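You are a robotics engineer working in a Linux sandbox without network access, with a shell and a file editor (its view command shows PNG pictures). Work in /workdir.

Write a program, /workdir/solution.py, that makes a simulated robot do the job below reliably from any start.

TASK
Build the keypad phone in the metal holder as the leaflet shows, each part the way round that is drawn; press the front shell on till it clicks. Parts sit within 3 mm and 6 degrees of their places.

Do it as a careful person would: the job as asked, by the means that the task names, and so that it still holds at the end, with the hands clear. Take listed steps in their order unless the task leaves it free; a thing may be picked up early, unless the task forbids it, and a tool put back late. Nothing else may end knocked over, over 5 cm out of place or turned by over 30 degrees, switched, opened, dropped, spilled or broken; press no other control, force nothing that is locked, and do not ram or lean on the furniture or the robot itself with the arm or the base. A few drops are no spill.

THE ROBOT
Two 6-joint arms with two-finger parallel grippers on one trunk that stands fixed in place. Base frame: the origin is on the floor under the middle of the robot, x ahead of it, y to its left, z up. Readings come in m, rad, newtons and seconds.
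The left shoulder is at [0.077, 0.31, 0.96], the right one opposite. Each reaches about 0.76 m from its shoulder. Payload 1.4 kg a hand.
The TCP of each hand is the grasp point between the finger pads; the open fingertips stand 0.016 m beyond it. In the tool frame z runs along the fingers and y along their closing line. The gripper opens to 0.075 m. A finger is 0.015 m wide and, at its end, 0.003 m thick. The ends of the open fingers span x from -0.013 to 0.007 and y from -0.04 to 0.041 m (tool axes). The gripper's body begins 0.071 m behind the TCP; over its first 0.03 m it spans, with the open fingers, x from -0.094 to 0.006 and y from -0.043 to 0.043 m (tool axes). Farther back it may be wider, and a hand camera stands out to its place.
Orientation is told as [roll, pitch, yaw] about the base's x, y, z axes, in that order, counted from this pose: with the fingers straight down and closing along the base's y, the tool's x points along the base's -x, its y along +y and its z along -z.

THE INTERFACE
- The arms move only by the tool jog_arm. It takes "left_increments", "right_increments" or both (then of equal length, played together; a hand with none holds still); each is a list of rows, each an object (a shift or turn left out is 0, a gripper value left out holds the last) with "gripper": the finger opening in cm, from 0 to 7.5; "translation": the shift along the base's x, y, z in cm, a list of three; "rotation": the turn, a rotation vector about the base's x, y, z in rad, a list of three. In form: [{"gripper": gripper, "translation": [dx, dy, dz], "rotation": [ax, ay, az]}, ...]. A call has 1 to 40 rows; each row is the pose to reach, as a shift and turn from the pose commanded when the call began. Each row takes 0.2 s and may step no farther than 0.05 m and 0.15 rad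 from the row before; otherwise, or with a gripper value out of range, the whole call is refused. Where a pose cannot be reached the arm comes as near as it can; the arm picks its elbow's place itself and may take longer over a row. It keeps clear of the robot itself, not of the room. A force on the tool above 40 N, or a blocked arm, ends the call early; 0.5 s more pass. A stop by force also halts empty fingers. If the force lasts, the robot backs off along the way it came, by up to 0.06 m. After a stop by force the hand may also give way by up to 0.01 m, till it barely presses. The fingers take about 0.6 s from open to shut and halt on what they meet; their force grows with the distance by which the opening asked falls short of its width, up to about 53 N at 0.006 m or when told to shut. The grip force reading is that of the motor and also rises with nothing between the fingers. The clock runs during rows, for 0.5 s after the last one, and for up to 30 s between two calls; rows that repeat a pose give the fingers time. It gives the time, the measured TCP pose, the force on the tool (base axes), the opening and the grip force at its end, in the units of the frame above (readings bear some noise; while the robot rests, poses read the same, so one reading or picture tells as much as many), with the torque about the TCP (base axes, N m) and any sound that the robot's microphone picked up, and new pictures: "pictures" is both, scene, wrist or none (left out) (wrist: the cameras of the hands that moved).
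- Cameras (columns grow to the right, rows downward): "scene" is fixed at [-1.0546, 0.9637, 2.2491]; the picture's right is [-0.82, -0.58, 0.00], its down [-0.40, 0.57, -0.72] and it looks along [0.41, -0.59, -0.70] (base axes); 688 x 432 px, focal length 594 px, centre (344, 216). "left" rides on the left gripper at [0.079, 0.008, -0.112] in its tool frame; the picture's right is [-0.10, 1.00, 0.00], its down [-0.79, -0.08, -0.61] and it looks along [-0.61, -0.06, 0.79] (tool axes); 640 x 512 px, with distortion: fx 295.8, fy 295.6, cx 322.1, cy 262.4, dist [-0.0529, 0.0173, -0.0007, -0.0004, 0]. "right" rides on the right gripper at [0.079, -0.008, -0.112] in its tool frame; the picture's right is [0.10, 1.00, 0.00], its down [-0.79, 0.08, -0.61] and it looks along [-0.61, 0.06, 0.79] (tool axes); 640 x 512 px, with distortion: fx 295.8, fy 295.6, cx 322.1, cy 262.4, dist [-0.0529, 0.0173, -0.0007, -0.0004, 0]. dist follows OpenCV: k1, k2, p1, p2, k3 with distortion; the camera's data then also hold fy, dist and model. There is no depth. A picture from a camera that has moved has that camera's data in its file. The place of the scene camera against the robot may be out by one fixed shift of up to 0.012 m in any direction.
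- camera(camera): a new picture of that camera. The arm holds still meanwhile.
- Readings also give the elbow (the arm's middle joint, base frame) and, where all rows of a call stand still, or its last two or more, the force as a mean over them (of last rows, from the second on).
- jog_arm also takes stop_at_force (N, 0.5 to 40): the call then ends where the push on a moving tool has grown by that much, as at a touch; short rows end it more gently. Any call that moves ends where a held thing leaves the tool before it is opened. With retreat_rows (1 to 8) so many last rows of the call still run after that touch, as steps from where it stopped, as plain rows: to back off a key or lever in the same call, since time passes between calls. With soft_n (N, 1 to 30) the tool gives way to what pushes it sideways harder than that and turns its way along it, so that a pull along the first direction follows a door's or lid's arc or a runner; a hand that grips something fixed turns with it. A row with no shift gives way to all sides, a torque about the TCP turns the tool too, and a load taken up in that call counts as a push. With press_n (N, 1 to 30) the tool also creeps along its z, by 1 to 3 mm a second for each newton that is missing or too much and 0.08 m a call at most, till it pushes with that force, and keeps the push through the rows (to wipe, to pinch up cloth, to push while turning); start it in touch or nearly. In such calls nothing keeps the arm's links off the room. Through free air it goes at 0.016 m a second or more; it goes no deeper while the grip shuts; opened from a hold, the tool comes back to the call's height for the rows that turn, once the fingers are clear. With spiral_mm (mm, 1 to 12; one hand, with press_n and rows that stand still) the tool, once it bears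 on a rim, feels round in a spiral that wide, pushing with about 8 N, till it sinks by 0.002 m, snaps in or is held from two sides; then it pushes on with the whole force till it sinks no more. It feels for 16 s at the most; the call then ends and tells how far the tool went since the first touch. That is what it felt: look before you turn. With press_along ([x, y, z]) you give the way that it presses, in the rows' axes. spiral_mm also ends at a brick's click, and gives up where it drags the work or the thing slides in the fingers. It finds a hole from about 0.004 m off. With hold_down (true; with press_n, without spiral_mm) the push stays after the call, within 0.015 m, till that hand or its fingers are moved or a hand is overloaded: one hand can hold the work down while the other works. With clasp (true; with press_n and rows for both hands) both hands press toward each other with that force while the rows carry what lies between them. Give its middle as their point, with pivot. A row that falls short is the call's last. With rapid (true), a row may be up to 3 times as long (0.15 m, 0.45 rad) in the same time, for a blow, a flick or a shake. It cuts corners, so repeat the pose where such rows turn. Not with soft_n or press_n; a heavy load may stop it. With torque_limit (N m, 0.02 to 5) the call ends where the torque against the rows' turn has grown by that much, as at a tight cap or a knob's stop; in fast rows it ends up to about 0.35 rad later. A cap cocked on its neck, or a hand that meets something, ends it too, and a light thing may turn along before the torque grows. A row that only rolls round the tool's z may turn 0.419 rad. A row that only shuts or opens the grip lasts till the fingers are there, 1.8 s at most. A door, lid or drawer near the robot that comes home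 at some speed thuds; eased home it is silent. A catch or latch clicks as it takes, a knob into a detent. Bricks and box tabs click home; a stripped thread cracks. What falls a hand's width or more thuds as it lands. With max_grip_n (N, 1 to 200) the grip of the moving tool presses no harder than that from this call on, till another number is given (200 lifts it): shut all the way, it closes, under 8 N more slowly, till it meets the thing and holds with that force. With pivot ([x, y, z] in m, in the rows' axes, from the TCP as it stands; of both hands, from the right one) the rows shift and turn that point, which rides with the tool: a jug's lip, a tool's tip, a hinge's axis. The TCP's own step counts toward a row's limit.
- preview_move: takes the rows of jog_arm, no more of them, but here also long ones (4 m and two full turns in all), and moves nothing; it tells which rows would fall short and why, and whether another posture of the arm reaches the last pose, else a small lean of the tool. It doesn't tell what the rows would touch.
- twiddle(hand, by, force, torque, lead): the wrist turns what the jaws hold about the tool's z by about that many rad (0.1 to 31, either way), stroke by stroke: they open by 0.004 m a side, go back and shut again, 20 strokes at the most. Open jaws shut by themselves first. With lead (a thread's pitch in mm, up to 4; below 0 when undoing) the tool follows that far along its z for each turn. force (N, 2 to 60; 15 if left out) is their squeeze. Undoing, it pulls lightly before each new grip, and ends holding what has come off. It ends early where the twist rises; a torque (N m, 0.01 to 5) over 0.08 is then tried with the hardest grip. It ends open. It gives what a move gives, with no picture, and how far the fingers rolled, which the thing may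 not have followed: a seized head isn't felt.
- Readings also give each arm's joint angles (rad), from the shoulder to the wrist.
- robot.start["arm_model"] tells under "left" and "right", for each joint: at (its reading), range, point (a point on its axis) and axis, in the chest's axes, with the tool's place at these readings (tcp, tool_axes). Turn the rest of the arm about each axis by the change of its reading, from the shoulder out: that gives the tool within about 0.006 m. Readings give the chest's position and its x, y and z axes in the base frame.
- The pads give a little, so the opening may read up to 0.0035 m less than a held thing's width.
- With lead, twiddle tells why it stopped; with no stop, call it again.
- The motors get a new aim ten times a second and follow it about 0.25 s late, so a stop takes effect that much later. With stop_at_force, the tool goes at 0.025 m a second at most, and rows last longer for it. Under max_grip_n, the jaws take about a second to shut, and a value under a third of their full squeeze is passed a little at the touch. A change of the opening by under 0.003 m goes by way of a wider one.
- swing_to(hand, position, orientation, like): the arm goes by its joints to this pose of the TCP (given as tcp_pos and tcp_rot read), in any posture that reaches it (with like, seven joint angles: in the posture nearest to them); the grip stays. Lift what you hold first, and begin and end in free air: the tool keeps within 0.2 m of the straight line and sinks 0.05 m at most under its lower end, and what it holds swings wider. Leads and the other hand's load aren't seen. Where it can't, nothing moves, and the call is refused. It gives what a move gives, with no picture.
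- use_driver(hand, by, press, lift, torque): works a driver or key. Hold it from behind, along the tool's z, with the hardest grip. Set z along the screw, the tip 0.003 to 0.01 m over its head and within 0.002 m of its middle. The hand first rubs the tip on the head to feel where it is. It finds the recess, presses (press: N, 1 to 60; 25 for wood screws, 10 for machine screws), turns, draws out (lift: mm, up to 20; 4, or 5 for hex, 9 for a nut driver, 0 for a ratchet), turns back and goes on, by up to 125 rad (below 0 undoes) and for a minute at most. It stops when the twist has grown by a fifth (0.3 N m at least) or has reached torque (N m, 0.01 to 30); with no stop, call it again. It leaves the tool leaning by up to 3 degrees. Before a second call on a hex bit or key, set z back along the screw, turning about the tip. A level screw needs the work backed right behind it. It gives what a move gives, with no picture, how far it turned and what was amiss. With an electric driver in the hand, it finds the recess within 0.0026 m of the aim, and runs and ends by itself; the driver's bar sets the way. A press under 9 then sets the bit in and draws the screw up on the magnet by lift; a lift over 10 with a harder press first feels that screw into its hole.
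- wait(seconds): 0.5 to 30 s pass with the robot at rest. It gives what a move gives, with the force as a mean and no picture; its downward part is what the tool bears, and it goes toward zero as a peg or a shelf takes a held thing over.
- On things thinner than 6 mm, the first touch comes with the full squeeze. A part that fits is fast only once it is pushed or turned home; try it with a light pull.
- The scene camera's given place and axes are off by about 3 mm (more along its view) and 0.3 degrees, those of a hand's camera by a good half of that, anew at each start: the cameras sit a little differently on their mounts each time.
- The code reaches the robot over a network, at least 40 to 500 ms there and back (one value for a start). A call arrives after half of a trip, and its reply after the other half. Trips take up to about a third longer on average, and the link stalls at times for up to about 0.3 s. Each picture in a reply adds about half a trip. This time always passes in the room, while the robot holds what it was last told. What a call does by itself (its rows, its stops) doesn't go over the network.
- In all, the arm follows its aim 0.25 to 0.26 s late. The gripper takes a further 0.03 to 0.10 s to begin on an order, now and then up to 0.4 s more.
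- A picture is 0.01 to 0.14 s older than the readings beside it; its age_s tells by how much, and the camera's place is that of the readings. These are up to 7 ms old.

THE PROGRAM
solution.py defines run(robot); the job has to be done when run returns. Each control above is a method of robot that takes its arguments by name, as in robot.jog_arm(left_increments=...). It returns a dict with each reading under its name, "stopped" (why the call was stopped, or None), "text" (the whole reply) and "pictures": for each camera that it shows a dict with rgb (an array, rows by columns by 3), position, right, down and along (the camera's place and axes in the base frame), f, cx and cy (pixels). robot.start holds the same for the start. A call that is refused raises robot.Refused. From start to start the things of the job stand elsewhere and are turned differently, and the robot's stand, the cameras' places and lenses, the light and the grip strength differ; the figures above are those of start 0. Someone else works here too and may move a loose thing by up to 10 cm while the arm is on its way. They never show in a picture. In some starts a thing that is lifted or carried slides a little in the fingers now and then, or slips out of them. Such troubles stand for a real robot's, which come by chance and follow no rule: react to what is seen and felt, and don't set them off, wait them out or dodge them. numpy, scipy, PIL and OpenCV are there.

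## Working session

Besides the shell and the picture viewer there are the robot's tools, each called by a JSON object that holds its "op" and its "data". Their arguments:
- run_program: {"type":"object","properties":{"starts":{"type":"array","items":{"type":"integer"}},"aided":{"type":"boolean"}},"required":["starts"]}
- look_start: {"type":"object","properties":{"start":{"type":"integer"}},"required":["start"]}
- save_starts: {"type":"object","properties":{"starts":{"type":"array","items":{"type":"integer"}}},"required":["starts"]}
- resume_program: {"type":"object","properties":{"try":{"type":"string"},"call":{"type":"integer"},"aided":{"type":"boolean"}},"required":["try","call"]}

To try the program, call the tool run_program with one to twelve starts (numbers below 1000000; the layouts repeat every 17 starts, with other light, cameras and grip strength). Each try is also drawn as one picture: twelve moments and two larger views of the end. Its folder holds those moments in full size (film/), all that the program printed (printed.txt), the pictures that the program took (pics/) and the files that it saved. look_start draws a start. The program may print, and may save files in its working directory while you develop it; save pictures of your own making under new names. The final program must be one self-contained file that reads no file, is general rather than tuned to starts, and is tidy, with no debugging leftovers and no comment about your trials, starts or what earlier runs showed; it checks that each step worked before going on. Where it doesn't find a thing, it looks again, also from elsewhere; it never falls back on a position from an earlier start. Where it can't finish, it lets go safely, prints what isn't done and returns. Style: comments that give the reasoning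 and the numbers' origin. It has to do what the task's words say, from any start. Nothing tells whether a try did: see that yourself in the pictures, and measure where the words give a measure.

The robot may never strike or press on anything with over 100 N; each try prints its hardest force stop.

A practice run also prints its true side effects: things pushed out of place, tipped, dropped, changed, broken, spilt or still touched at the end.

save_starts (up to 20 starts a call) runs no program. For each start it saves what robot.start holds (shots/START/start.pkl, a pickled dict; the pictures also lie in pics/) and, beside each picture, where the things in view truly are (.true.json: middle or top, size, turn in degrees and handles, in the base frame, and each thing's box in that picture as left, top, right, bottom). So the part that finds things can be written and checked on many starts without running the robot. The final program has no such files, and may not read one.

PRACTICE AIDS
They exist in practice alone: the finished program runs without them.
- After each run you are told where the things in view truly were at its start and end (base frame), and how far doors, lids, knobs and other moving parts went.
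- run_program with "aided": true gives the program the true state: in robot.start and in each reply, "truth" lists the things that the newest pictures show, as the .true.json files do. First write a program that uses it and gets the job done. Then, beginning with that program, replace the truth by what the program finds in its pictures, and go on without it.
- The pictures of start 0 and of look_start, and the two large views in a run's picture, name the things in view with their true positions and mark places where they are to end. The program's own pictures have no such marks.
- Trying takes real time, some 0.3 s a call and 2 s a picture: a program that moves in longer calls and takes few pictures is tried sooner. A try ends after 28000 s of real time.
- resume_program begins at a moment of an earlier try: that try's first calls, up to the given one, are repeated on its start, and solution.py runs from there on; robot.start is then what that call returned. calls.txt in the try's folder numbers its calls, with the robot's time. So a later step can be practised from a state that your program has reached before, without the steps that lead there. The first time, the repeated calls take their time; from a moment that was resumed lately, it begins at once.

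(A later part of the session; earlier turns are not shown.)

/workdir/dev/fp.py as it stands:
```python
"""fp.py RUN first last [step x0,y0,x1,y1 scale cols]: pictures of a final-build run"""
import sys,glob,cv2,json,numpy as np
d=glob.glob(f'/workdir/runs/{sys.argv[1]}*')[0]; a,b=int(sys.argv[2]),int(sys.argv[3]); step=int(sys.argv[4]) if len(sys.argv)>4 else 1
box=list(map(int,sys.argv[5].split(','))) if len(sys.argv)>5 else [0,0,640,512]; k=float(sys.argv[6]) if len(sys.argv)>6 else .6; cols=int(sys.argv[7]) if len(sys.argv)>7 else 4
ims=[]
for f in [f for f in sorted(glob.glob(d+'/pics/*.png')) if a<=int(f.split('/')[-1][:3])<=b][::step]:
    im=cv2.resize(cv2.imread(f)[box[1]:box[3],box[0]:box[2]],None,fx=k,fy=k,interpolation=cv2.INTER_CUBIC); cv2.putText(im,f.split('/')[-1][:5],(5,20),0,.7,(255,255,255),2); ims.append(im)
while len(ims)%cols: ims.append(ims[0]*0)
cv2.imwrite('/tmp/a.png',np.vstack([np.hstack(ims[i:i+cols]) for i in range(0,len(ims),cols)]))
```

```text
truly, at the start (base frame, m): rear shell middle [0.33, 0.092, 0.758], turned -75.0 degrees; small battery middle [0.315, 0.29, 0.755], turned 90.0 degrees; loudspeaker middle [0.395, 0.29, 0.755], turned 0.0 degrees; rear camera middle [0.45, 0.29, 0.755], turned -90.0 degrees; vibration motor middle [0.505, 0.29, 0.755], turned -90.0 degrees; torch module middle [0.465, 0.205, 0.755], turned 0.0 degrees; main board middle [0.326, -0.044, 0.754], turned -97.0 degrees; display module middle [0.295, -0.136, 0.754], turned 83.0 degrees; earpiece middle [0.369, -0.145, 0.754], turned -97.0 degrees; keypad middle [0.449, -0.155, 0.756], turned -97.0 degrees; front shell middle [0.484, -0.043, 0.75], turned 62.0 degrees; parts rest middle [0.4, -0.103, 0.746], turned -97.0 degrees; mended phone middle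 [0.355, -0.26, 0.748], turned -86.0 degrees; parts rest middle [0.405, 0.245, 0.746], turned -90.0 degrees; boxed charger middle [0.495, -0.26, 0.749], turned -95.0 degrees; brown mailer left inner wall middle [0.355, -0.381, 0.741], turned to -0.0 degrees (shut 90.0, open 0.0)
truly, at the end (base frame, m): display module middle [0.426, 0.079, 0.762], turned -90.0 degrees; keypad middle [0.376, 0.08, 0.764], turned -90.0 degrees; front shell middle [0.405, 0.08, 0.761], turned -90.0 degrees; brown mailer left front ear middle [0.276, -0.455, 0.741], turned to -0.0 degrees (shut 90.0, open 0.0); brown mailer left wall top middle [0.355, -0.412, 0.741], turned to -0.0 degrees (shut 90.0, open 0.0); brown mailer left outer wall middle [0.355, -0.445, 0.741], turned to -0.0 degrees (shut 90.0, open 0.0); brown mailer left inner wall middle [0.355, -0.381, 0.741], turned to -0.0 degrees (shut 90.0, open 0.0); brown mailer front wall middle [0.275, -0.565, 0.741], turned to 0.0 degrees (shut 90.0, open 0.0); brown mailer left back ear middle [0.434, -0.455, 0.741], turned to 0.0 degrees (shut 90.0, open 0.0); brown mailer middle [0.355, -0.565, 0.741], turned -90.0 degrees; mended phone middle [0.355, -0.26, 0.748], turned -86.0 degrees; brown mailer back wall middle [0.436, -0.565, 0.741], turned to -0.0 degrees (shut 90.0, open 0.0); parts rest middle [0.405, 0.245, 0.746], turned -90.0 degrees; brown mailer left lid wing middle [0.515, -0.464, 0.741], turned to 0.0 degrees (shut 90.0, open 0.0); brown mailer right front ear middle [0.276, -0.675, 0.741], turned to -0.0 degrees (shut 90.0, open 0.0); boxed charger middle [0.495, -0.26, 0.749], turned -95.0 degrees
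truly, parts that move: brown mailer left inner wall turns from 90 (shut) to 0 (open) degrees: -0 at the start, -0 to -0 on the way, -0 at the end; brown mailer left wall top turns from 90 (shut) to 0 (open) degrees: -0 at the start, -0 to -0 on the way, -0 at the end; brown mailer left outer wall turns from 90 (shut) to 0 (open) degrees: -0 at the start, -0 to -0 on the way, -0 at the end; brown mailer left back ear turns from 90 (shut) to 0 (open) degrees: 0 at the start, 0 to 0 on the way, 0 at the end; brown mailer back wall turns from 90 (shut) to 0 (open) degrees: -0 at the start, -0 to -0 on the way, -0 at the end; brown mailer left lid wing turns from 90 (shut) to 0 (open) degrees: 0 at the start, 0 to 0 on the way, 0 at the end; brown mailer left front ear turns from 90 (shut) to 0 (open) degrees: -0 at the start, -0 to -0 on the way, -0 at the end; brown mailer front wall turns from 90 (shut) to 0 (open) degrees: 0 at the start, 0 to 0 on the way, 0 at the end
The phone is built, and its front shell has clicked on.

start 177: the program ran to its end; ended at 1234 s after 403 calls; force stops 0; side effects: none; picture: runs/070_start177/film.png
truly, at the start (base frame, m): rear shell middle [0.413, 0.231, 0.758], turned 103.0 degrees; small battery middle [0.344, 0.324, 0.755], turned 94.0 degrees; loudspeaker middle [0.424, 0.329, 0.755], turned 4.0 degrees; rear camera middle [0.479, 0.333, 0.755], turned -86.0 degrees; vibration motor middle [0.534, 0.337, 0.755], turned -86.0 degrees; torch module middle [0.5, 0.25, 0.755], turned 4.0 degrees; main board middle [0.409, 0.019, 0.754], turned -101.0 degrees; display module middle [0.371, -0.07, 0.754], turned 79.0 degrees; earpiece middle [0.445, -0.085, 0.754], turned -101.0 degrees; keypad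 middle [0.524, -0.1, 0.756], turned -101.0 degrees; front shell middle [0.545, 0.008, 0.75], turned 110.0 degrees; brown mailer left front ear middle [0.326, -0.405, 0.741], turned to -0.0 degrees (shut 90.0, open 0.0); brown mailer left outer wall middle [0.405, -0.395, 0.741], turned to -0.0 degrees (shut 90.0, open 0.0); brown mailer left wall top middle [0.405, -0.362, 0.741], turned to -0.0 degrees (shut 90.0, open 0.0); brown mailer front wall middle [0.325, -0.515, 0.741], turned to 0.0 degrees (shut 90.0, open 0.0); brown mailer left inner wall middle [0.405, -0.331, 0.741], turned to -0.0 degrees (shut 90.0, open 0.0)
truly, at the end (base frame, m): display module middle [0.476, 0.13, 0.762], turned -90.0 degrees; keypad middle [0.426, 0.13, 0.764], turned -90.0 degrees; front shell middle [0.455, 0.13, 0.761], turned -90.0 degrees; brown mailer left front ear middle [0.326, -0.405, 0.741], turned to -0.0 degrees (shut 90.0, open 0.0); brown mailer front wall middle [0.325, -0.515, 0.741], turned to 0.0 degrees (shut 90.0, open 0.0); brown mailer left outer wall middle [0.405, -0.395, 0.741], turned to -0.0 degrees (shut 90.0, open 0.0); brown mailer left wall top middle [0.405, -0.362, 0.741], turned to -0.0 degrees (shut 90.0, open 0.0); brown mailer middle [0.405, -0.515, 0.741], turned -90.0 degrees; brown mailer left inner wall middle [0.405, -0.331, 0.741], turned to -0.0 degrees (shut 90.0, open 0.0); brown mailer right front ear middle [0.326, -0.625, 0.741], turned to -0.0 degrees (shut 90.0, open 0.0); parts rest middle [0.437, 0.285, 0.746], turned -86.0 degrees; brown mailer left back ear middle [0.484, -0.405, 0.741], turned to 0.0 degrees (shut 90.0, open 0.0); brown mailer back wall middle [0.486, -0.515, 0.741], turned to -0.0 degrees (shut 90.0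, open 0.0); brown mailer right outer wall middle [0.405, -0.635, 0.741], turned to -0.0 degrees (shut 90.0, open 0.0); mended phone middle [0.405, -0.21, 0.748], turned -86.0 degrees; brown mailer right wall top middle [0.405, -0.667, 0.741], turned to -0.0 degrees (shut 90.0, open 0.0)
truly, parts that move: brown mailer left front ear turns from 90 (shut) to 0 (open) degrees: -0 at the start, -0 to -0 on the way, -0 at the end; brown mailer left outer wall turns from 90 (shut) to 0 (open) degrees: -0 at the start, -0 to -0 on the way, -0 at the end; brown mailer left wall top turns from 90 (shut) to 0 (open) degrees: -0 at the start, -0 to -0 on the way, -0 at the end; brown mailer front wall turns from 90 (shut) to 0 (open) degrees: 0 at the start, 0 to 0 on the way, 0 at the end; brown mailer left inner wall turns from 90 (shut) to 0 (open) degrees: -0 at the start, -0 to -0 on the way, -0 at the end; brown mailer right front ear turns from 90 (shut) to 0 (open) degrees: -0 at the start, -0 to -0 on the way, -0 at the end; brown mailer left back ear turns from 90 (shut) to 0 (open) degrees: 0 at the start, 0 to 0 on the way, 0 at the end; brown mailer left lid wing turns from 90 (shut) to 0 (open) degrees: 0 at the start, 0 to 0 on the way, 0 at the end
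Trying again: stopped in row 19 (left hand): the held thing left the tool; the commanded pose is now the measured one.
Trying again: the display is not where it was.
The phone is built, and its front shell has clicked on.

start 178: the program ran to its end; ended at 2152 s after 623 calls; force stops 0; side effects: none; picture: runs/070_start178/film.png
truly, at the start (base frame, m): rear shell middle [0.439, -0.028, 0.757], turned 82.0 degrees; small battery middle [0.365, 0.14, 0.755], turned 90.0 degrees; loudspeaker middle [0.445, 0.14, 0.755], turned 0.0 degrees; rear camera middle [0.5, 0.14, 0.755], turned -90.0 degrees; vibration motor middle [0.555, 0.14, 0.755], turned -90.0 degrees; torch module middle [0.515, 0.055, 0.755], turned 0.0 degrees; main board middle [0.408, -0.218, 0.754], turned -93.0 degrees; display module middle [0.383, -0.311, 0.754], turned 87.0 degrees; earpiece middle [0.458, -0.315, 0.754], turned -93.0 degrees; keypad middle [0.538, -0.32, 0.756], turned -93.0 degrees; front shell middle [0.563, -0.229, 0.75], turned -93.0 degrees; parts rest middle [0.455, 0.095, 0.746], turned -90.0 degrees; brown mailer left front ear middle [0.326, -0.605, 0.741], turned to -0.0 degrees (shut 90.0, open 0.0); brown mailer left inner wall middle [0.405, -0.531, 0.741], turned to -0.0 degrees (shut 90.0, open 0.0); mended phone middle [0.405, -0.41, 0.748], turned -86.0 degrees; brown mailer left wall top middle [0.405, -0.563, 0.741], turned to -0.0 degrees (shut 90.0, open 0.0)
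truly, at the end (base frame, m): rear shell middle [0.44, -0.087, 0.758], turned -74.0 degrees; small battery middle [0.373, 0.138, 0.755], turned 0.0 degrees; loudspeaker middle [0.445, 0.14, 0.755], turned 0.0 degrees; rear camera middle [0.5, 0.14, 0.755], turned -90.0 degrees; vibration motor middle [0.555, 0.14, 0.755], turned -90.0 degrees; torch module middle [0.515, 0.055, 0.755], turned 0.0 degrees; main board middle [0.408, -0.218, 0.754], turned -93.0 degrees; display module middle [0.383, -0.311, 0.754], turned 87.0 degrees; keypad middle [0.538, -0.32, 0.756], turned -93.0 degrees; front shell middle [0.563, -0.229, 0.75], turned -93.0 degrees; mended phone middle [0.405, -0.41, 0.748], turned -86.0 degrees; brown mailer left inner wall middle [0.405, -0.531, 0.741], turned to -0.0 degrees (shut 90.0, open 0.0); brown mailer left front ear middle [0.326, -0.605, 0.741], turned to -0.0 degrees (shut 90.0, open 0.0); brown mailer left wall top middle [0.405, -0.563, 0.741], turned to -0.0 degrees (shut 90.0, open 0.0); brown mailer left outer wall middle [0.405, -0.595, 0.741], turned to -0.0 degrees (shut 90.0, open 0.0); parts rest middle [0.485, -0.272, 0.746], turned -93.0 degrees
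truly, parts that move: brown mailer left front ear turns from 90 (shut) to 0 (open) degrees: -0 at the start, -0 to -0 on the way, -0 at the end; brown mailer left inner wall turns from 90 (shut) to 0 (open) degrees: -0 at the start, -0 to -0 on the way, -0 at the end; brown mailer left wall top turns from 90 (shut) to 0 (open) degrees: -0 at the start, -0 to -0 on the way, -0 at the end; brown mailer left outer wall turns from 90 (shut) to 0 (open) degrees: -0 at the start, -0 to -0 on the way, -0 at the end
Trying again: the battery is not where it was.
Trying again: the battery does not go into its place.
Trying again: the battery does not go into its place.
Trying again: the battery does not go into its place.
Trying again: the battery does not go into its place.
Trying again: the battery does not go into its place.
Trying again: the battery does not go into its place.
Trying again: the battery does not go into its place.
Trying again: the battery does not go into its place.
Trying again: the battery does not go into its place.
Trying again: the battery does not go into its place.
Trying again: the battery does not go into its place.
Giving up: the battery could not be fitted. Not done: fitting the battery, fitting the torch, fitting the loudspeaker, fitting the motor, fitting the rear camera, fitting the main board, fitting the earpiece, fitting the display, fitting the keypad, fitting the front shell, pressing the front shell on.

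start 179: the program ran to its end; ended at 1283 s after 395 calls; force stops 0; side effects: none; picture: runs/070_start179/film.png
truly, at the start (base frame, m): rear shell middle [0.462, -0.035, 0.759], turned -91.0 degrees; small battery middle [0.436, 0.175, 0.755], turned 92.0 degrees; loudspeaker middle [0.516, 0.178, 0.755], turned 2.0 degrees; rear camera middle [0.571, 0.179, 0.755], turned -88.0 degrees; vibration motor middle [0.626, 0.181, 0.755], turned -88.0 degrees; torch module middle [0.589, 0.095, 0.755], turned 2.0 degrees; main board middle [0.406, -0.147, 0.754], turned -89.0 degrees; display module middle [0.387, -0.242, 0.754], turned 91.0 degrees; earpiece middle [0.462, -0.241, 0.754], turned -89.0 degrees; keypad middle [0.542, -0.239, 0.756], turned -89.0 degrees; front shell middle [0.561, -0.147, 0.75], turned -89.0 degrees; parts rest middle [0.487, -0.195, 0.746], turned -89.0 degrees; mended phone middle [0.455, -0.36, 0.748], turned -86.0 degrees; boxed charger middle [0.595, -0.36, 0.749], turned -95.0 degrees; brown mailer left inner wall middle [0.455, -0.481, 0.741], turned to -0.0 degrees (shut 90.0, open 0.0); brown mailer left wall top middle [0.455, -0.513, 0.741], turned to -0.0 degrees (shut 90.0, open 0.0)
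truly, at the end (base frame, m): rear shell middle [0.505, -0.02, 0.756], turned -90.0 degrees; small battery middle [0.482, -0.019, 0.755], turned -90.0 degrees; loudspeaker middle [0.52, -0.02, 0.755], turned 90.0 degrees; rear camera middle [0.538, -0.01, 0.755], turned -90.0 degrees; vibration motor middle [0.538, -0.029, 0.755], turned -86.0 degrees; torch module middle [0.554, -0.02, 0.755], turned -90.0 degrees; main board middle [0.506, -0.019, 0.761], turned -90.0 degrees; display module middle [0.526, -0.019, 0.762], turned -90.0 degrees; keypad middle [0.476, -0.019, 0.764], turned -90.0 degrees; front shell middle [0.505, -0.02, 0.761], turned -90.0 degrees; brown mailer left front ear middle [0.376, -0.555, 0.741], turned to -0.0 degrees (shut 90.0, open 0.0); mended phone middle [0.455, -0.36, 0.748], turned -86.0 degrees; brown mailer left inner wall middle [0.455, -0.481, 0.741], turned to -0.0 degrees (shut 90.0, open 0.0); brown mailer left wall top middle [0.455, -0.513, 0.741], turned to -0.0 degrees (shut 90.0, open 0.0); brown mailer left outer wall middle [0.455, -0.545, 0.741], turned to -0.0 degrees (shut 90.0, open 0.0); brown mailer front wall middle [0.375, -0.665, 0.741], turned to 0.0 degrees (shut 90.0, open 0.0)
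truly, parts that move: brown mailer left inner wall turns from 90 (shut) to 0 (open) degrees: -0 at the start, -0 to -0 on the way, -0 at the end; brown mailer left wall top turns from 90 (shut) to 0 (open) degrees: -0 at the start, -0 to -0 on the way, -0 at the end; brown mailer left front ear turns from 90 (shut) to 0 (open) degrees: -0 at the start, -0 to -0 on the way, -0 at the end; brown mailer left outer wall turns from 90 (shut) to 0 (open) degrees: -0 at the start, -0 to -0 on the way, -0 at the end; brown mailer front wall turns from 90 (shut) to 0 (open) degrees: 0 at the start, 0 to 0 on the way, 0 at the end; brown mailer left back ear turns from 90 (shut) to 0 (open) degrees: 0 at the start, 0 to 0 on the way, 0 at the end; brown mailer left lid wing turns from 90 (shut) to 0 (open) degrees: 0 at the start, 0 to 0 on the way, 0 at the end
Trying again: the left arm cannot reach.
The phone is built, and its front shell has clicked on.

start 180: the program ran to its end; ended at 883 s after 307 calls; force stops 0; side effects: none; picture: runs/070_start180/film.png
truly, at the start (base frame, m): rear shell middle [0.375, 0.131, 0.758], turned 166.0 degrees; small battery middle [0.315, 0.34, 0.755], turned 90.0 degrees; loudspeaker middle [0.395, 0.34, 0.755], turned 0.0 degrees; torch module middle [0.465, 0.255, 0.755], turned 0.0 degrees; main board middle [0.372, -0.01, 0.754], turned -85.0 degrees; display module middle [0.359, -0.106, 0.754], turned 95.0 degrees; earpiece middle [0.434, -0.1, 0.754], turned -85.0 degrees; keypad middle [0.514, -0.094, 0.756], turned -85.0 degrees; front shell middle [0.526, 0.0, 0.75], turned -85.0 degrees; brown mailer left front ear middle [0.276, -0.405, 0.741], turned to -0.0 degrees (shut 90.0, open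 0.0); brown mailer left outer wall middle [0.355, -0.395, 0.741], turned to -0.0 degrees (shut 90.0, open 0.0); brown mailer left wall top middle [0.355, -0.362, 0.741], turned to -0.0 degrees (shut 90.0, open 0.0); parts rest middle [0.405, 0.295, 0.746], turned -90.0 degrees; brown mailer left inner wall middle [0.355, -0.331, 0.741], turned to -0.0 degrees (shut 90.0, open 0.0); brown mailer front wall middle [0.275, -0.515, 0.741], turned to 0.0 degrees (shut 90.0, open 0.0); brown mailer middle [0.355, -0.515, 0.741], turned -90.0 degrees
truly, at the end (base frame, m): display module middle [0.426, 0.13, 0.762], turned -90.0 degrees; keypad middle [0.376, 0.13, 0.764], turned -90.0 degrees; front shell middle [0.405, 0.13, 0.761], turned -90.0 degrees; brown mailer left front ear middle [0.276, -0.405, 0.741], turned to -0.0 degrees (shut 90.0, open 0.0); brown mailer left outer wall middle [0.355, -0.395, 0.741], turned to -0.0 degrees (shut 90.0, open 0.0); brown mailer front wall middle [0.275, -0.515, 0.741], turned to 0.0 degrees (shut 90.0, open 0.0); brown mailer left wall top middle [0.355, -0.362, 0.741], turned to -0.0 degrees (shut 90.0, open 0.0); brown mailer middle [0.355, -0.515, 0.741], turned -90.0 degrees; brown mailer left inner wall middle [0.355, -0.331, 0.741], turned to -0.0 degrees (shut 90.0, open 0.0); brown mailer left back ear middle [0.434, -0.405, 0.741], turned to 0.0 degrees (shut 90.0, open 0.0); parts rest middle [0.405, 0.295, 0.746], turned -90.0 degrees; brown mailer back wall middle [0.436, -0.515, 0.741], turned to -0.0 degrees (shut 90.0, open 0.0); brown mailer right front ear middle [0.276, -0.625, 0.741], turned to -0.0 degrees (shut 90.0, open 0.0); brown mailer right outer wall middle [0.355, -0.635, 0.741], turned to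 -0.0 degrees (shut 90.0, open 0.0); mended phone middle [0.355, -0.21, 0.748], turned -86.0 degrees; brown mailer left lid wing middle [0.515, -0.414, 0.741], turned to 0.0 degrees (shut 90.0, open 0.0)
truly, parts that move: brown mailer left front ear turns from 90 (shut) to 0 (open) degrees: -0 at the start, -0 to -0 on the way, -0 at the end; brown mailer left outer wall turns from 90 (shut) to 0 (open) degrees: -0 at the start, -0 to -0 on the way, -0 at the end; brown mailer left wall top turns from 90 (shut) to 0 (open) degrees: -0 at the start, -0 to -0 on the way, -0 at the end; brown mailer left inner wall turns from 90 (shut) to 0 (open) degrees: -0 at the start, -0 to -0 on the way, -0 at the end; brown mailer front wall turns from 90 (shut) to 0 (open) degrees: 0 at the start, 0 to 0 on the way, 0 at the end; brown mailer left back ear turns from 90 (shut) to 0 (open) degrees: 0 at the start, 0 to 0 on the way, 0 at the end; brown mailer back wall turns from 90 (shut) to 0 (open) degrees: -0 at the start, -0 to -0 on the way, -0 at the end; brown mailer left lid wing turns from 90 (shut) to 0 (open) degrees: 0 at the start, 0 to 0 on the way, 0 at the end
The phone is built, and its front shell has clicked on.

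start 181: the program ran to its end; ended at 868 s after 288 calls; force stops 0; side effects: none; picture: runs/070_start181/film.png
truly, at the start (base frame, m): rear shell middle [0.465, -0.03, 0.76], turned 179.0 degrees; small battery middle [0.288, 0.185, 0.755], turned 92.0 degrees; loudspeaker middle [0.368, 0.187, 0.755], turned 2.0 degrees; rear camera middle [0.423, 0.189, 0.755], turned -88.0 degrees; vibration motor middle [0.478, 0.191, 0.755], turned -88.0 degrees; torch module middle [0.441, 0.105, 0.755], turned 2.0 degrees; main board middle [0.314, -0.145, 0.754], turned -94.0 degrees; display module middle [0.287, -0.239, 0.754], turned 86.0 degrees; earpiece middle [0.362, -0.244, 0.754], turned -94.0 degrees; keypad middle [0.442, -0.25, 0.756], turned -94.0 degrees; front shell middle [0.468, -0.159, 0.75], turned -94.0 degrees; parts rest middle [0.38, 0.143, 0.746], turned -88.0 degrees; parts rest middle [0.39, -0.201, 0.746], turned -94.0 degrees; mended phone middle [0.355, -0.36, 0.748], turned -86.0 degrees; boxed charger middle [0.495, -0.36, 0.749], turned -95.0 degrees; leaflet middle [0.694, -0.111, 0.873], turned -79.0 degrees
truly, at the end (base frame, m): rear shell middle [0.405, -0.02, 0.756], turned -90.0 degrees; small battery middle [0.382, -0.02, 0.755], turned -90.0 degrees; loudspeaker middle [0.42, -0.02, 0.755], turned 90.0 degrees; rear camera middle [0.438, -0.011, 0.755], turned -90.0 degrees; vibration motor middle [0.438, -0.03, 0.755], turned -90.0 degrees; torch module middle [0.454, -0.02, 0.755], turned 90.0 degrees; main board middle [0.406, -0.02, 0.761], turned -90.0 degrees; display module middle [0.426, -0.02, 0.762], turned -90.0 degrees; keypad middle [0.377, -0.02, 0.764], turned -90.0 degrees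; front shell middle [0.405, -0.02, 0.761], turned -90.0 degrees; mended phone middle [0.355, -0.36, 0.748], turned -86.0 degrees; brown mailer left inner wall middle [0.355, -0.481, 0.741], turned to -0.0 degrees (shut 90.0, open 0.0); brown mailer left wall top middle [0.355, -0.513, 0.741], turned to -0.0 degrees (shut 90.0, open 0.0); brown mailer left front ear middle [0.276, -0.555, 0.741], turned to -0.0 degrees (shut 90.0, open 0.0); brown mailer left outer wall middle [0.355, -0.545, 0.741], turned to -0.0 degrees (shut 90.0, open 0.0); brown mailer left back ear middle [0.434, -0.555, 0.741], turned to 0.0 degrees (shut 90.0, open 0.0)
truly, parts that move: brown mailer left inner wall turns from 90 (shut) to 0 (open) degrees: -0 at the start, -0 to -0 on the way, -0 at the end; brown mailer left wall top turns from 90 (shut) to 0 (open) degrees: -0 at the start, -0 to -0 on the way, -0 at the end; brown mailer left front ear turns from 90 (shut) to 0 (open) degrees: -0 at the start, -0 to -0 on the way, -0 at the end; brown mailer left outer wall turns from 90 (shut) to 0 (open) degrees: -0 at the start, -0 to -0 on the way, -0 at the end; brown mailer left back ear turns from 90 (shut) to 0 (open) degrees: 0 at the start, 0 to 0 on the way, 0 at the end
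The phone is built, and its front shell has clicked on.

start 182: the program ran to its end; ended at 1016 s after 348 calls; force stops 0; side effects: none; picture: runs/070_start182/film.png
truly, at the start (base frame, m): rear shell middle [0.397, 0.088, 0.76], turned -51.0 degrees; small battery middle [0.315, 0.29, 0.755], turned 90.0 degrees; loudspeaker middle [0.395, 0.29, 0.755], turned 0.0 degrees; rear camera middle [0.45, 0.29, 0.755], turned -90.0 degrees; vibration motor middle [0.505, 0.29, 0.755], turned -90.0 degrees; torch module middle [0.465, 0.205, 0.755], turned 0.0 degrees; main board middle [0.33, -0.035, 0.754], turned -90.0 degrees; display module middle [0.31, -0.13, 0.754], turned 90.0 degrees; earpiece middle [0.385, -0.13, 0.754], turned -90.0 degrees; keypad middle [0.465, -0.13, 0.756], turned -90.0 degrees; front shell middle [0.544, 0.023, 0.749], turned 103.0 degrees; parts rest middle [0.405, 0.245, 0.746], turned -90.0 degrees; parts rest middle [0.41, -0.085, 0.746], turned -90.0 degrees; mended phone middle [0.355, -0.26, 0.748], turned -86.0 degrees; boxed charger middle [0.495, -0.26, 0.749], turned -95.0 degrees; brown mailer left inner wall middle [0.355, -0.381, 0.741], turned to -0.0 degrees (shut 90.0, open 0.0)
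truly, at the end (base frame, m): keypad middle [0.377, 0.08, 0.764], turned -90.0 degrees; front shell middle [0.405, 0.08, 0.761], turned -90.0 degrees; brown mailer left front ear middle [0.276, -0.455, 0.741], turned to -0.0 degrees (shut 90.0, open 0.0); brown mailer left wall top middle [0.355, -0.412, 0.741], turned to -0.0 degrees (shut 90.0, open 0.0); brown mailer left outer wall middle [0.355, -0.445, 0.741], turned to -0.0 degrees (shut 90.0, open 0.0); brown mailer left inner wall middle [0.355, -0.381, 0.741], turned to -0.0 degrees (shut 90.0, open 0.0); brown mailer front wall middle [0.275, -0.565, 0.741], turned to 0.0 degrees (shut 90.0, open 0.0); brown mailer left back ear middle [0.434, -0.455, 0.741], turned to 0.0 degrees (shut 90.0, open 0.0); brown mailer middle [0.355, -0.565, 0.741], turned -90.0 degrees; mended phone middle [0.355, -0.26, 0.748], turned -86.0 degrees; brown mailer back wall middle [0.436, -0.565, 0.741], turned to -0.0 degrees (shut 90.0, open 0.0); parts rest middle [0.405, 0.245, 0.746], turned -90.0 degrees; brown mailer left lid wing middle [0.515, -0.464, 0.741], turned to 0.0 degrees (shut 90.0, open 0.0); brown mailer right front ear middle [0.276, -0.675, 0.741], turned to -0.0 degrees (shut 90.0, open 0.0); boxed charger middle [0.495, -0.26, 0.749], turned -95.0 degrees; brown mailer lid middle [0.515, -0.565, 0.741], turned to -0.0 degrees (shut 90.0, open 0.0)
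truly, parts that move: brown mailer left inner wall turns from 90 (shut) to 0 (open) degrees: -0 at the start, -0 to -0 on the way, -0 at the end; brown mailer left front ear turns from 90 (shut) to 0 (open) degrees: -0 at the start, -0 to -0 on the way, -0 at the end; brown mailer left wall top turns from 90 (shut) to 0 (open) degrees: -0 at the start, -0 to -0 on the way, -0 at the end; brown mailer left outer wall turns from 90 (shut) to 0 (open) degrees: -0 at the start, -0 to -0 on the way, -0 at the end; brown mailer front wall turns from 90 (shut) to 0 (open) degrees: 0 at the start, 0 to 0 on the way, 0 at the end; brown mailer left lid wing turns from 90 (shut) to 0 (open) degrees: 0 at the start, 0 to 0 on the way, 0 at the end; brown mailer right front ear turns from 90 (shut) to 0 (open) degrees: -0 at the start, -0 to -0 on the way, -0 at the end; brown mailer lid turns from 90 (shut) to 0 (open) degrees: -0 at the start, -0 to -0 on the way, -0 at the end
Trying again: stopped in row 30 (left hand): the held thing left the tool; the commanded pose is now the measured one.
Trying again: the battery is not where it was.
Trying again: the battery is not down in its seat.
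The phone is built, and its front shell has clicked on.

start 183: the program ran to its end; ended at 835 s after 319 calls; force stops 0; side effects: none; picture: runs/070_start183/film.png
truly, at the start (base frame, m): rear shell middle [0.271, 0.03, 0.757], turned -108.0 degrees; small battery middle [0.265, 0.24, 0.755], turned 90.0 degrees; loudspeaker middle [0.345, 0.24, 0.755], turned 0.0 degrees; rear camera middle [0.4, 0.24, 0.755], turned -90.0 degrees; vibration motor middle [0.455, 0.24, 0.755], turned -90.0 degrees; torch module middle [0.415, 0.155, 0.755], turned 0.0 degrees; main board middle [0.25, -0.12, 0.754], turned -92.0 degrees; display module middle [0.227, -0.215, 0.754], turned 88.0 degrees; earpiece middle [0.302, -0.217, 0.754], turned -92.0 degrees; keypad middle [0.382, -0.22, 0.756], turned -92.0 degrees; front shell middle [0.399, -0.102, 0.75], turned -98.0 degrees; parts rest middle [0.355, 0.195, 0.746], turned -90.0 degrees; parts rest middle [0.329, -0.173, 0.746], turned -92.0 degrees; mended phone middle [0.305, -0.31, 0.748], turned -86.0 degrees; boxed charger middle [0.445, -0.31, 0.749], turned -95.0 degrees; leaflet middle [0.664, -0.068, 0.873], turned -88.0 degrees
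truly, at the end (base frame, m): rear shell middle [0.355, 0.03, 0.756], turned -90.0 degrees; main board middle [0.355, 0.03, 0.761], turned -90.0 degrees; display module middle [0.375, 0.029, 0.762], turned -90.0 degrees; earpiece middle [0.405, 0.029, 0.762], turned -90.0 degrees; keypad middle [0.326, 0.03, 0.764], turned -90.0 degrees; front shell middle [0.355, 0.03, 0.761], turned -90.0 degrees; brown mailer left inner wall middle [0.305, -0.431, 0.741], turned to -0.0 degrees (shut 90.0, open 0.0); brown mailer left wall top middle [0.305, -0.463, 0.741], turned to -0.0 degrees (shut 90.0, open 0.0); brown mailer left outer wall middle [0.305, -0.495, 0.741], turned to -0.0 degrees (shut 90.0, open 0.0); brown mailer left front ear middle [0.226, -0.505, 0.741], turned to -0.0 degrees (shut 90.0, open 0.0); mended phone middle [0.305, -0.31, 0.748], turned -86.0 degrees; brown mailer left back ear middle [0.384, -0.505, 0.741], turned to 0.0 degrees (shut 90.0, open 0.0); brown mailer middle [0.305, -0.615, 0.741], turned -90.0 degrees; boxed charger middle [0.445, -0.31, 0.749], turned -95.0 degrees; brown mailer front wall middle [0.225, -0.615, 0.741], turned to 0.0 degrees (shut 90.0, open 0.0); brown mailer left lid wing middle [0.465, -0.514, 0.741], turned to 0.0 degrees (shut 90.0, open 0.0)
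truly, parts that move: brown mailer left inner wall turns from 90 (shut) to 0 (open) degrees: -0 at the start, -0 to -0 on the way, -0 at the end; brown mailer left wall top turns from 90 (shut) to 0 (open) degrees: -0 at the start, -0 to -0 on the way, -0 at the end; brown mailer left outer wall turns from 90 (shut) to 0 (open) degrees: -0 at the start, -0 to -0 on the way, -0 at the end; brown mailer left front ear turns from 90 (shut) to 0 (open) degrees: -0 at the start, -0 to -0 on the way, -0 at the end; brown mailer left back ear turns from 90 (shut) to 0 (open) degrees: 0 at the start, 0 to 0 on the way, 0 at the end; brown mailer left lid wing turns from 90 (shut) to 0 (open) degrees: 0 at the start, 0 to 0 on the way, 0 at the end; brown mailer front wall turns from 90 (shut) to 0 (open) degrees: 0 at the start, 0 to 0 on the way, 0 at the end
The phone is built, and its front shell has clicked on.

start 184: the program ran to its end; ended at 939 s after 326 calls; force stops 0; side effects: none; picture: runs/070_start184/film.png
truly, at the start (base frame, m): rear shell middle [0.311, -0.122, 0.758], turned -137.0 degrees; small battery middle [0.3, 0.171, 0.755], turned 92.0 degrees; loudspeaker middle [0.38, 0.174, 0.755], turned 2.0 degrees; rear camera middle [0.435, 0.176, 0.755], turned -88.0 degrees; vibration motor middle [0.49, 0.178, 0.755], turned -88.0 degrees; torch module middle [0.453, 0.091, 0.755], turned 2.0 degrees; main board middle [0.296, -0.154, 0.754], turned -88.0 degrees; display module middle [0.28, -0.249, 0.754], turned 92.0 degrees; earpiece middle [0.355, -0.247, 0.754], turned -88.0 degrees; keypad middle [0.435, -0.244, 0.756], turned -88.0 degrees; front shell middle [0.468, -0.18, 0.75], turned 97.0 degrees; parts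 rest middle [0.378, -0.201, 0.746], turned -88.0 degrees; mended phone middle [0.305, -0.36, 0.748], turned -86.0 degrees; boxed charger middle [0.445, -0.36, 0.749], turned -95.0 degrees; brown mailer left inner wall middle [0.305, -0.481, 0.741], turned to -0.0 degrees (shut 90.0, open 0.0); brown mailer left wall top middle [0.305, -0.513, 0.741], turned to -0.0 degrees (shut 90.0, open 0.0)
truly, at the end (base frame, m): rear shell middle [0.355, -0.02, 0.756], turned -90.0 degrees; small battery middle [0.331, -0.02, 0.755], turned -90.0 degrees; loudspeaker middle [0.369, -0.02, 0.755], turned 90.0 degrees; rear camera middle [0.387, -0.011, 0.755], turned -90.0 degrees; vibration motor middle [0.387, -0.03, 0.755], turned -90.0 degrees; torch module middle [0.403, -0.02, 0.755], turned 90.0 degrees; main board middle [0.355, -0.02, 0.761], turned -90.0 degrees; display module middle [0.375, -0.02, 0.762], turned -90.0 degrees; earpiece middle [0.404, -0.019, 0.762], turned -90.0 degrees; keypad middle [0.325, -0.02, 0.764], turned -90.0 degrees; front shell middle [0.355, -0.02, 0.762], turned 90.0 degrees; brown mailer left inner wall middle [0.305, -0.481, 0.741], turned to -0.0 degrees (shut 90.0, open 0.0); mended phone middle [0.305, -0.36, 0.748], turned -86.0 degrees; brown mailer left wall top middle [0.305, -0.513, 0.741], turned to -0.0 degrees (shut 90.0, open 0.0); brown mailer left outer wall middle [0.305, -0.545, 0.741], turned to -0.0 degrees (shut 90.0, open 0.0); brown mailer left front ear middle [0.226, -0.555, 0.741], turned to -0.0 degrees (shut 90.0, open 0.0)
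truly, parts that move: brown mailer left inner wall turns from 90 (shut) to 0 (open) degrees: -0 at the start, -0 to -0 on the way, -0 at the end; brown mailer left wall top turns from 90 (shut) to 0 (open) degrees: -0 at the start, -0 to -0 on the way, -0 at the end; brown mailer left outer wall turns from 90 (shut) to 0 (open) degrees: -0 at the start, -0 to -0 on the way, -0 at the end; brown mailer left front ear turns from 90 (shut) to 0 (open) degrees: -0 at the start, -0 to -0 on the way, -0 at the end; brown mailer left back ear turns from 90 (shut) to 0 (open) degrees: 0 at the start, 0 to 0 on the way, 0 at the end
Giving up: the front shell does not click. Not done: pressing the front shell on.
```

```bash
cd /workdir; ls runs/070_start178/pics/*.png | xargs -n1 basename | head -70 | tr '\n' ' '; python dev/fp.py 070_start178 28 125 1 120,20,520,340 0.55 7; cp /tmp/a.png /tmp/b.png; ls runs/070_start184/pics/*.png | xargs -n1 basename | sed -n '4,12p;125,200p' | tr '\n' ' '; python dev/fp.py 070_start184 290 330 1 60,0,580,400 0.5 6; cp /tmp/a.png /tmp/c.png; python dev/fp.py 070_start184 3 34 1 0,0,640,512 0.6 4
```

```text
000_left.png 000_right.png 000_scene.png 003_left.png 007_left.png 010_left.png 013_left.png 018_right.png 021_right.png 024_right.png 032_left.png 034_left.png 035_left.png 037_left.png 038_left.png 042_left.png 043_left.png 045_left.png 046_left.png 050_left.png 055_right.png 057_right.png 058_right.png 059_right.png 063_right.png 064_right.png 066_right.png 067_right.png 068_right.png 070_right.png 071_right.png 072_right.png 074_right.png 077_right.png 079_right.png 087_left.png 088_left.png 089_left.png 091_left.png 092_left.png 093_left.png 097_left.png 098_left.png 099_left.png 101_left.png 104_left.png 109_right.png 110_right.png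 111_right.png 113_right.png 114_right.png 117_right.png 118_right.png 120_right.png 121_right.png 122_right.png 126_right.png 128_right.png 129_right.png 132_right.png 134_right.png 135_right.png 136_right.png 137_right.png 140_right.png 142_right.png 143_right.png 144_right.png 145_right.png 146_right.png 003_left.png 007_left.png 010_left.png 013_left.png 017_right.png 020_right.png 023_right.png 025_right.png 027_right.png 237_right.png 238_right.png 241_right.png 242_right.png 243_right.png 244_right.png 246_right.png 247_right.png 248_right.png 249_right.png 250_right.png 253_right.png 255_right.png 261_right.png 262_right.png 263_right.png 264_right.png 265_right.png 268_right.png 269_right.png 270_right.png 272_right.png 275_right.png 278_right.png 279_right.png 280_right.png 281_right.png 282_right.png 285_right.png 286_right.png 288_right.png 289_right.png 290_right.png 293_right.png 295_right.png 298_right.png 299_right.png 300_right.png 301_right.png 305_right.png 306_right.png 307_right.png 308_right.png 309_right.png 310_right.png 311_right.png 312_right.png 313_right.png 314_right.png 315_right.png 317_right.png 318_right.png 319_right.png 320_right.png 321_right.png 322_right.png 323_right.png 326_right.png 328_right.png 331_right.png 332_right.png 334_right.png 335_right.png 338_right.png 339_right.png 340_right.png 341_right.png 342_right.png 343_right.png 344_right.png 345_right.png 346_right.png 347_right.png 349_right.png 350_right.png 351_right.png xargs: basename: terminated by signal 13
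```

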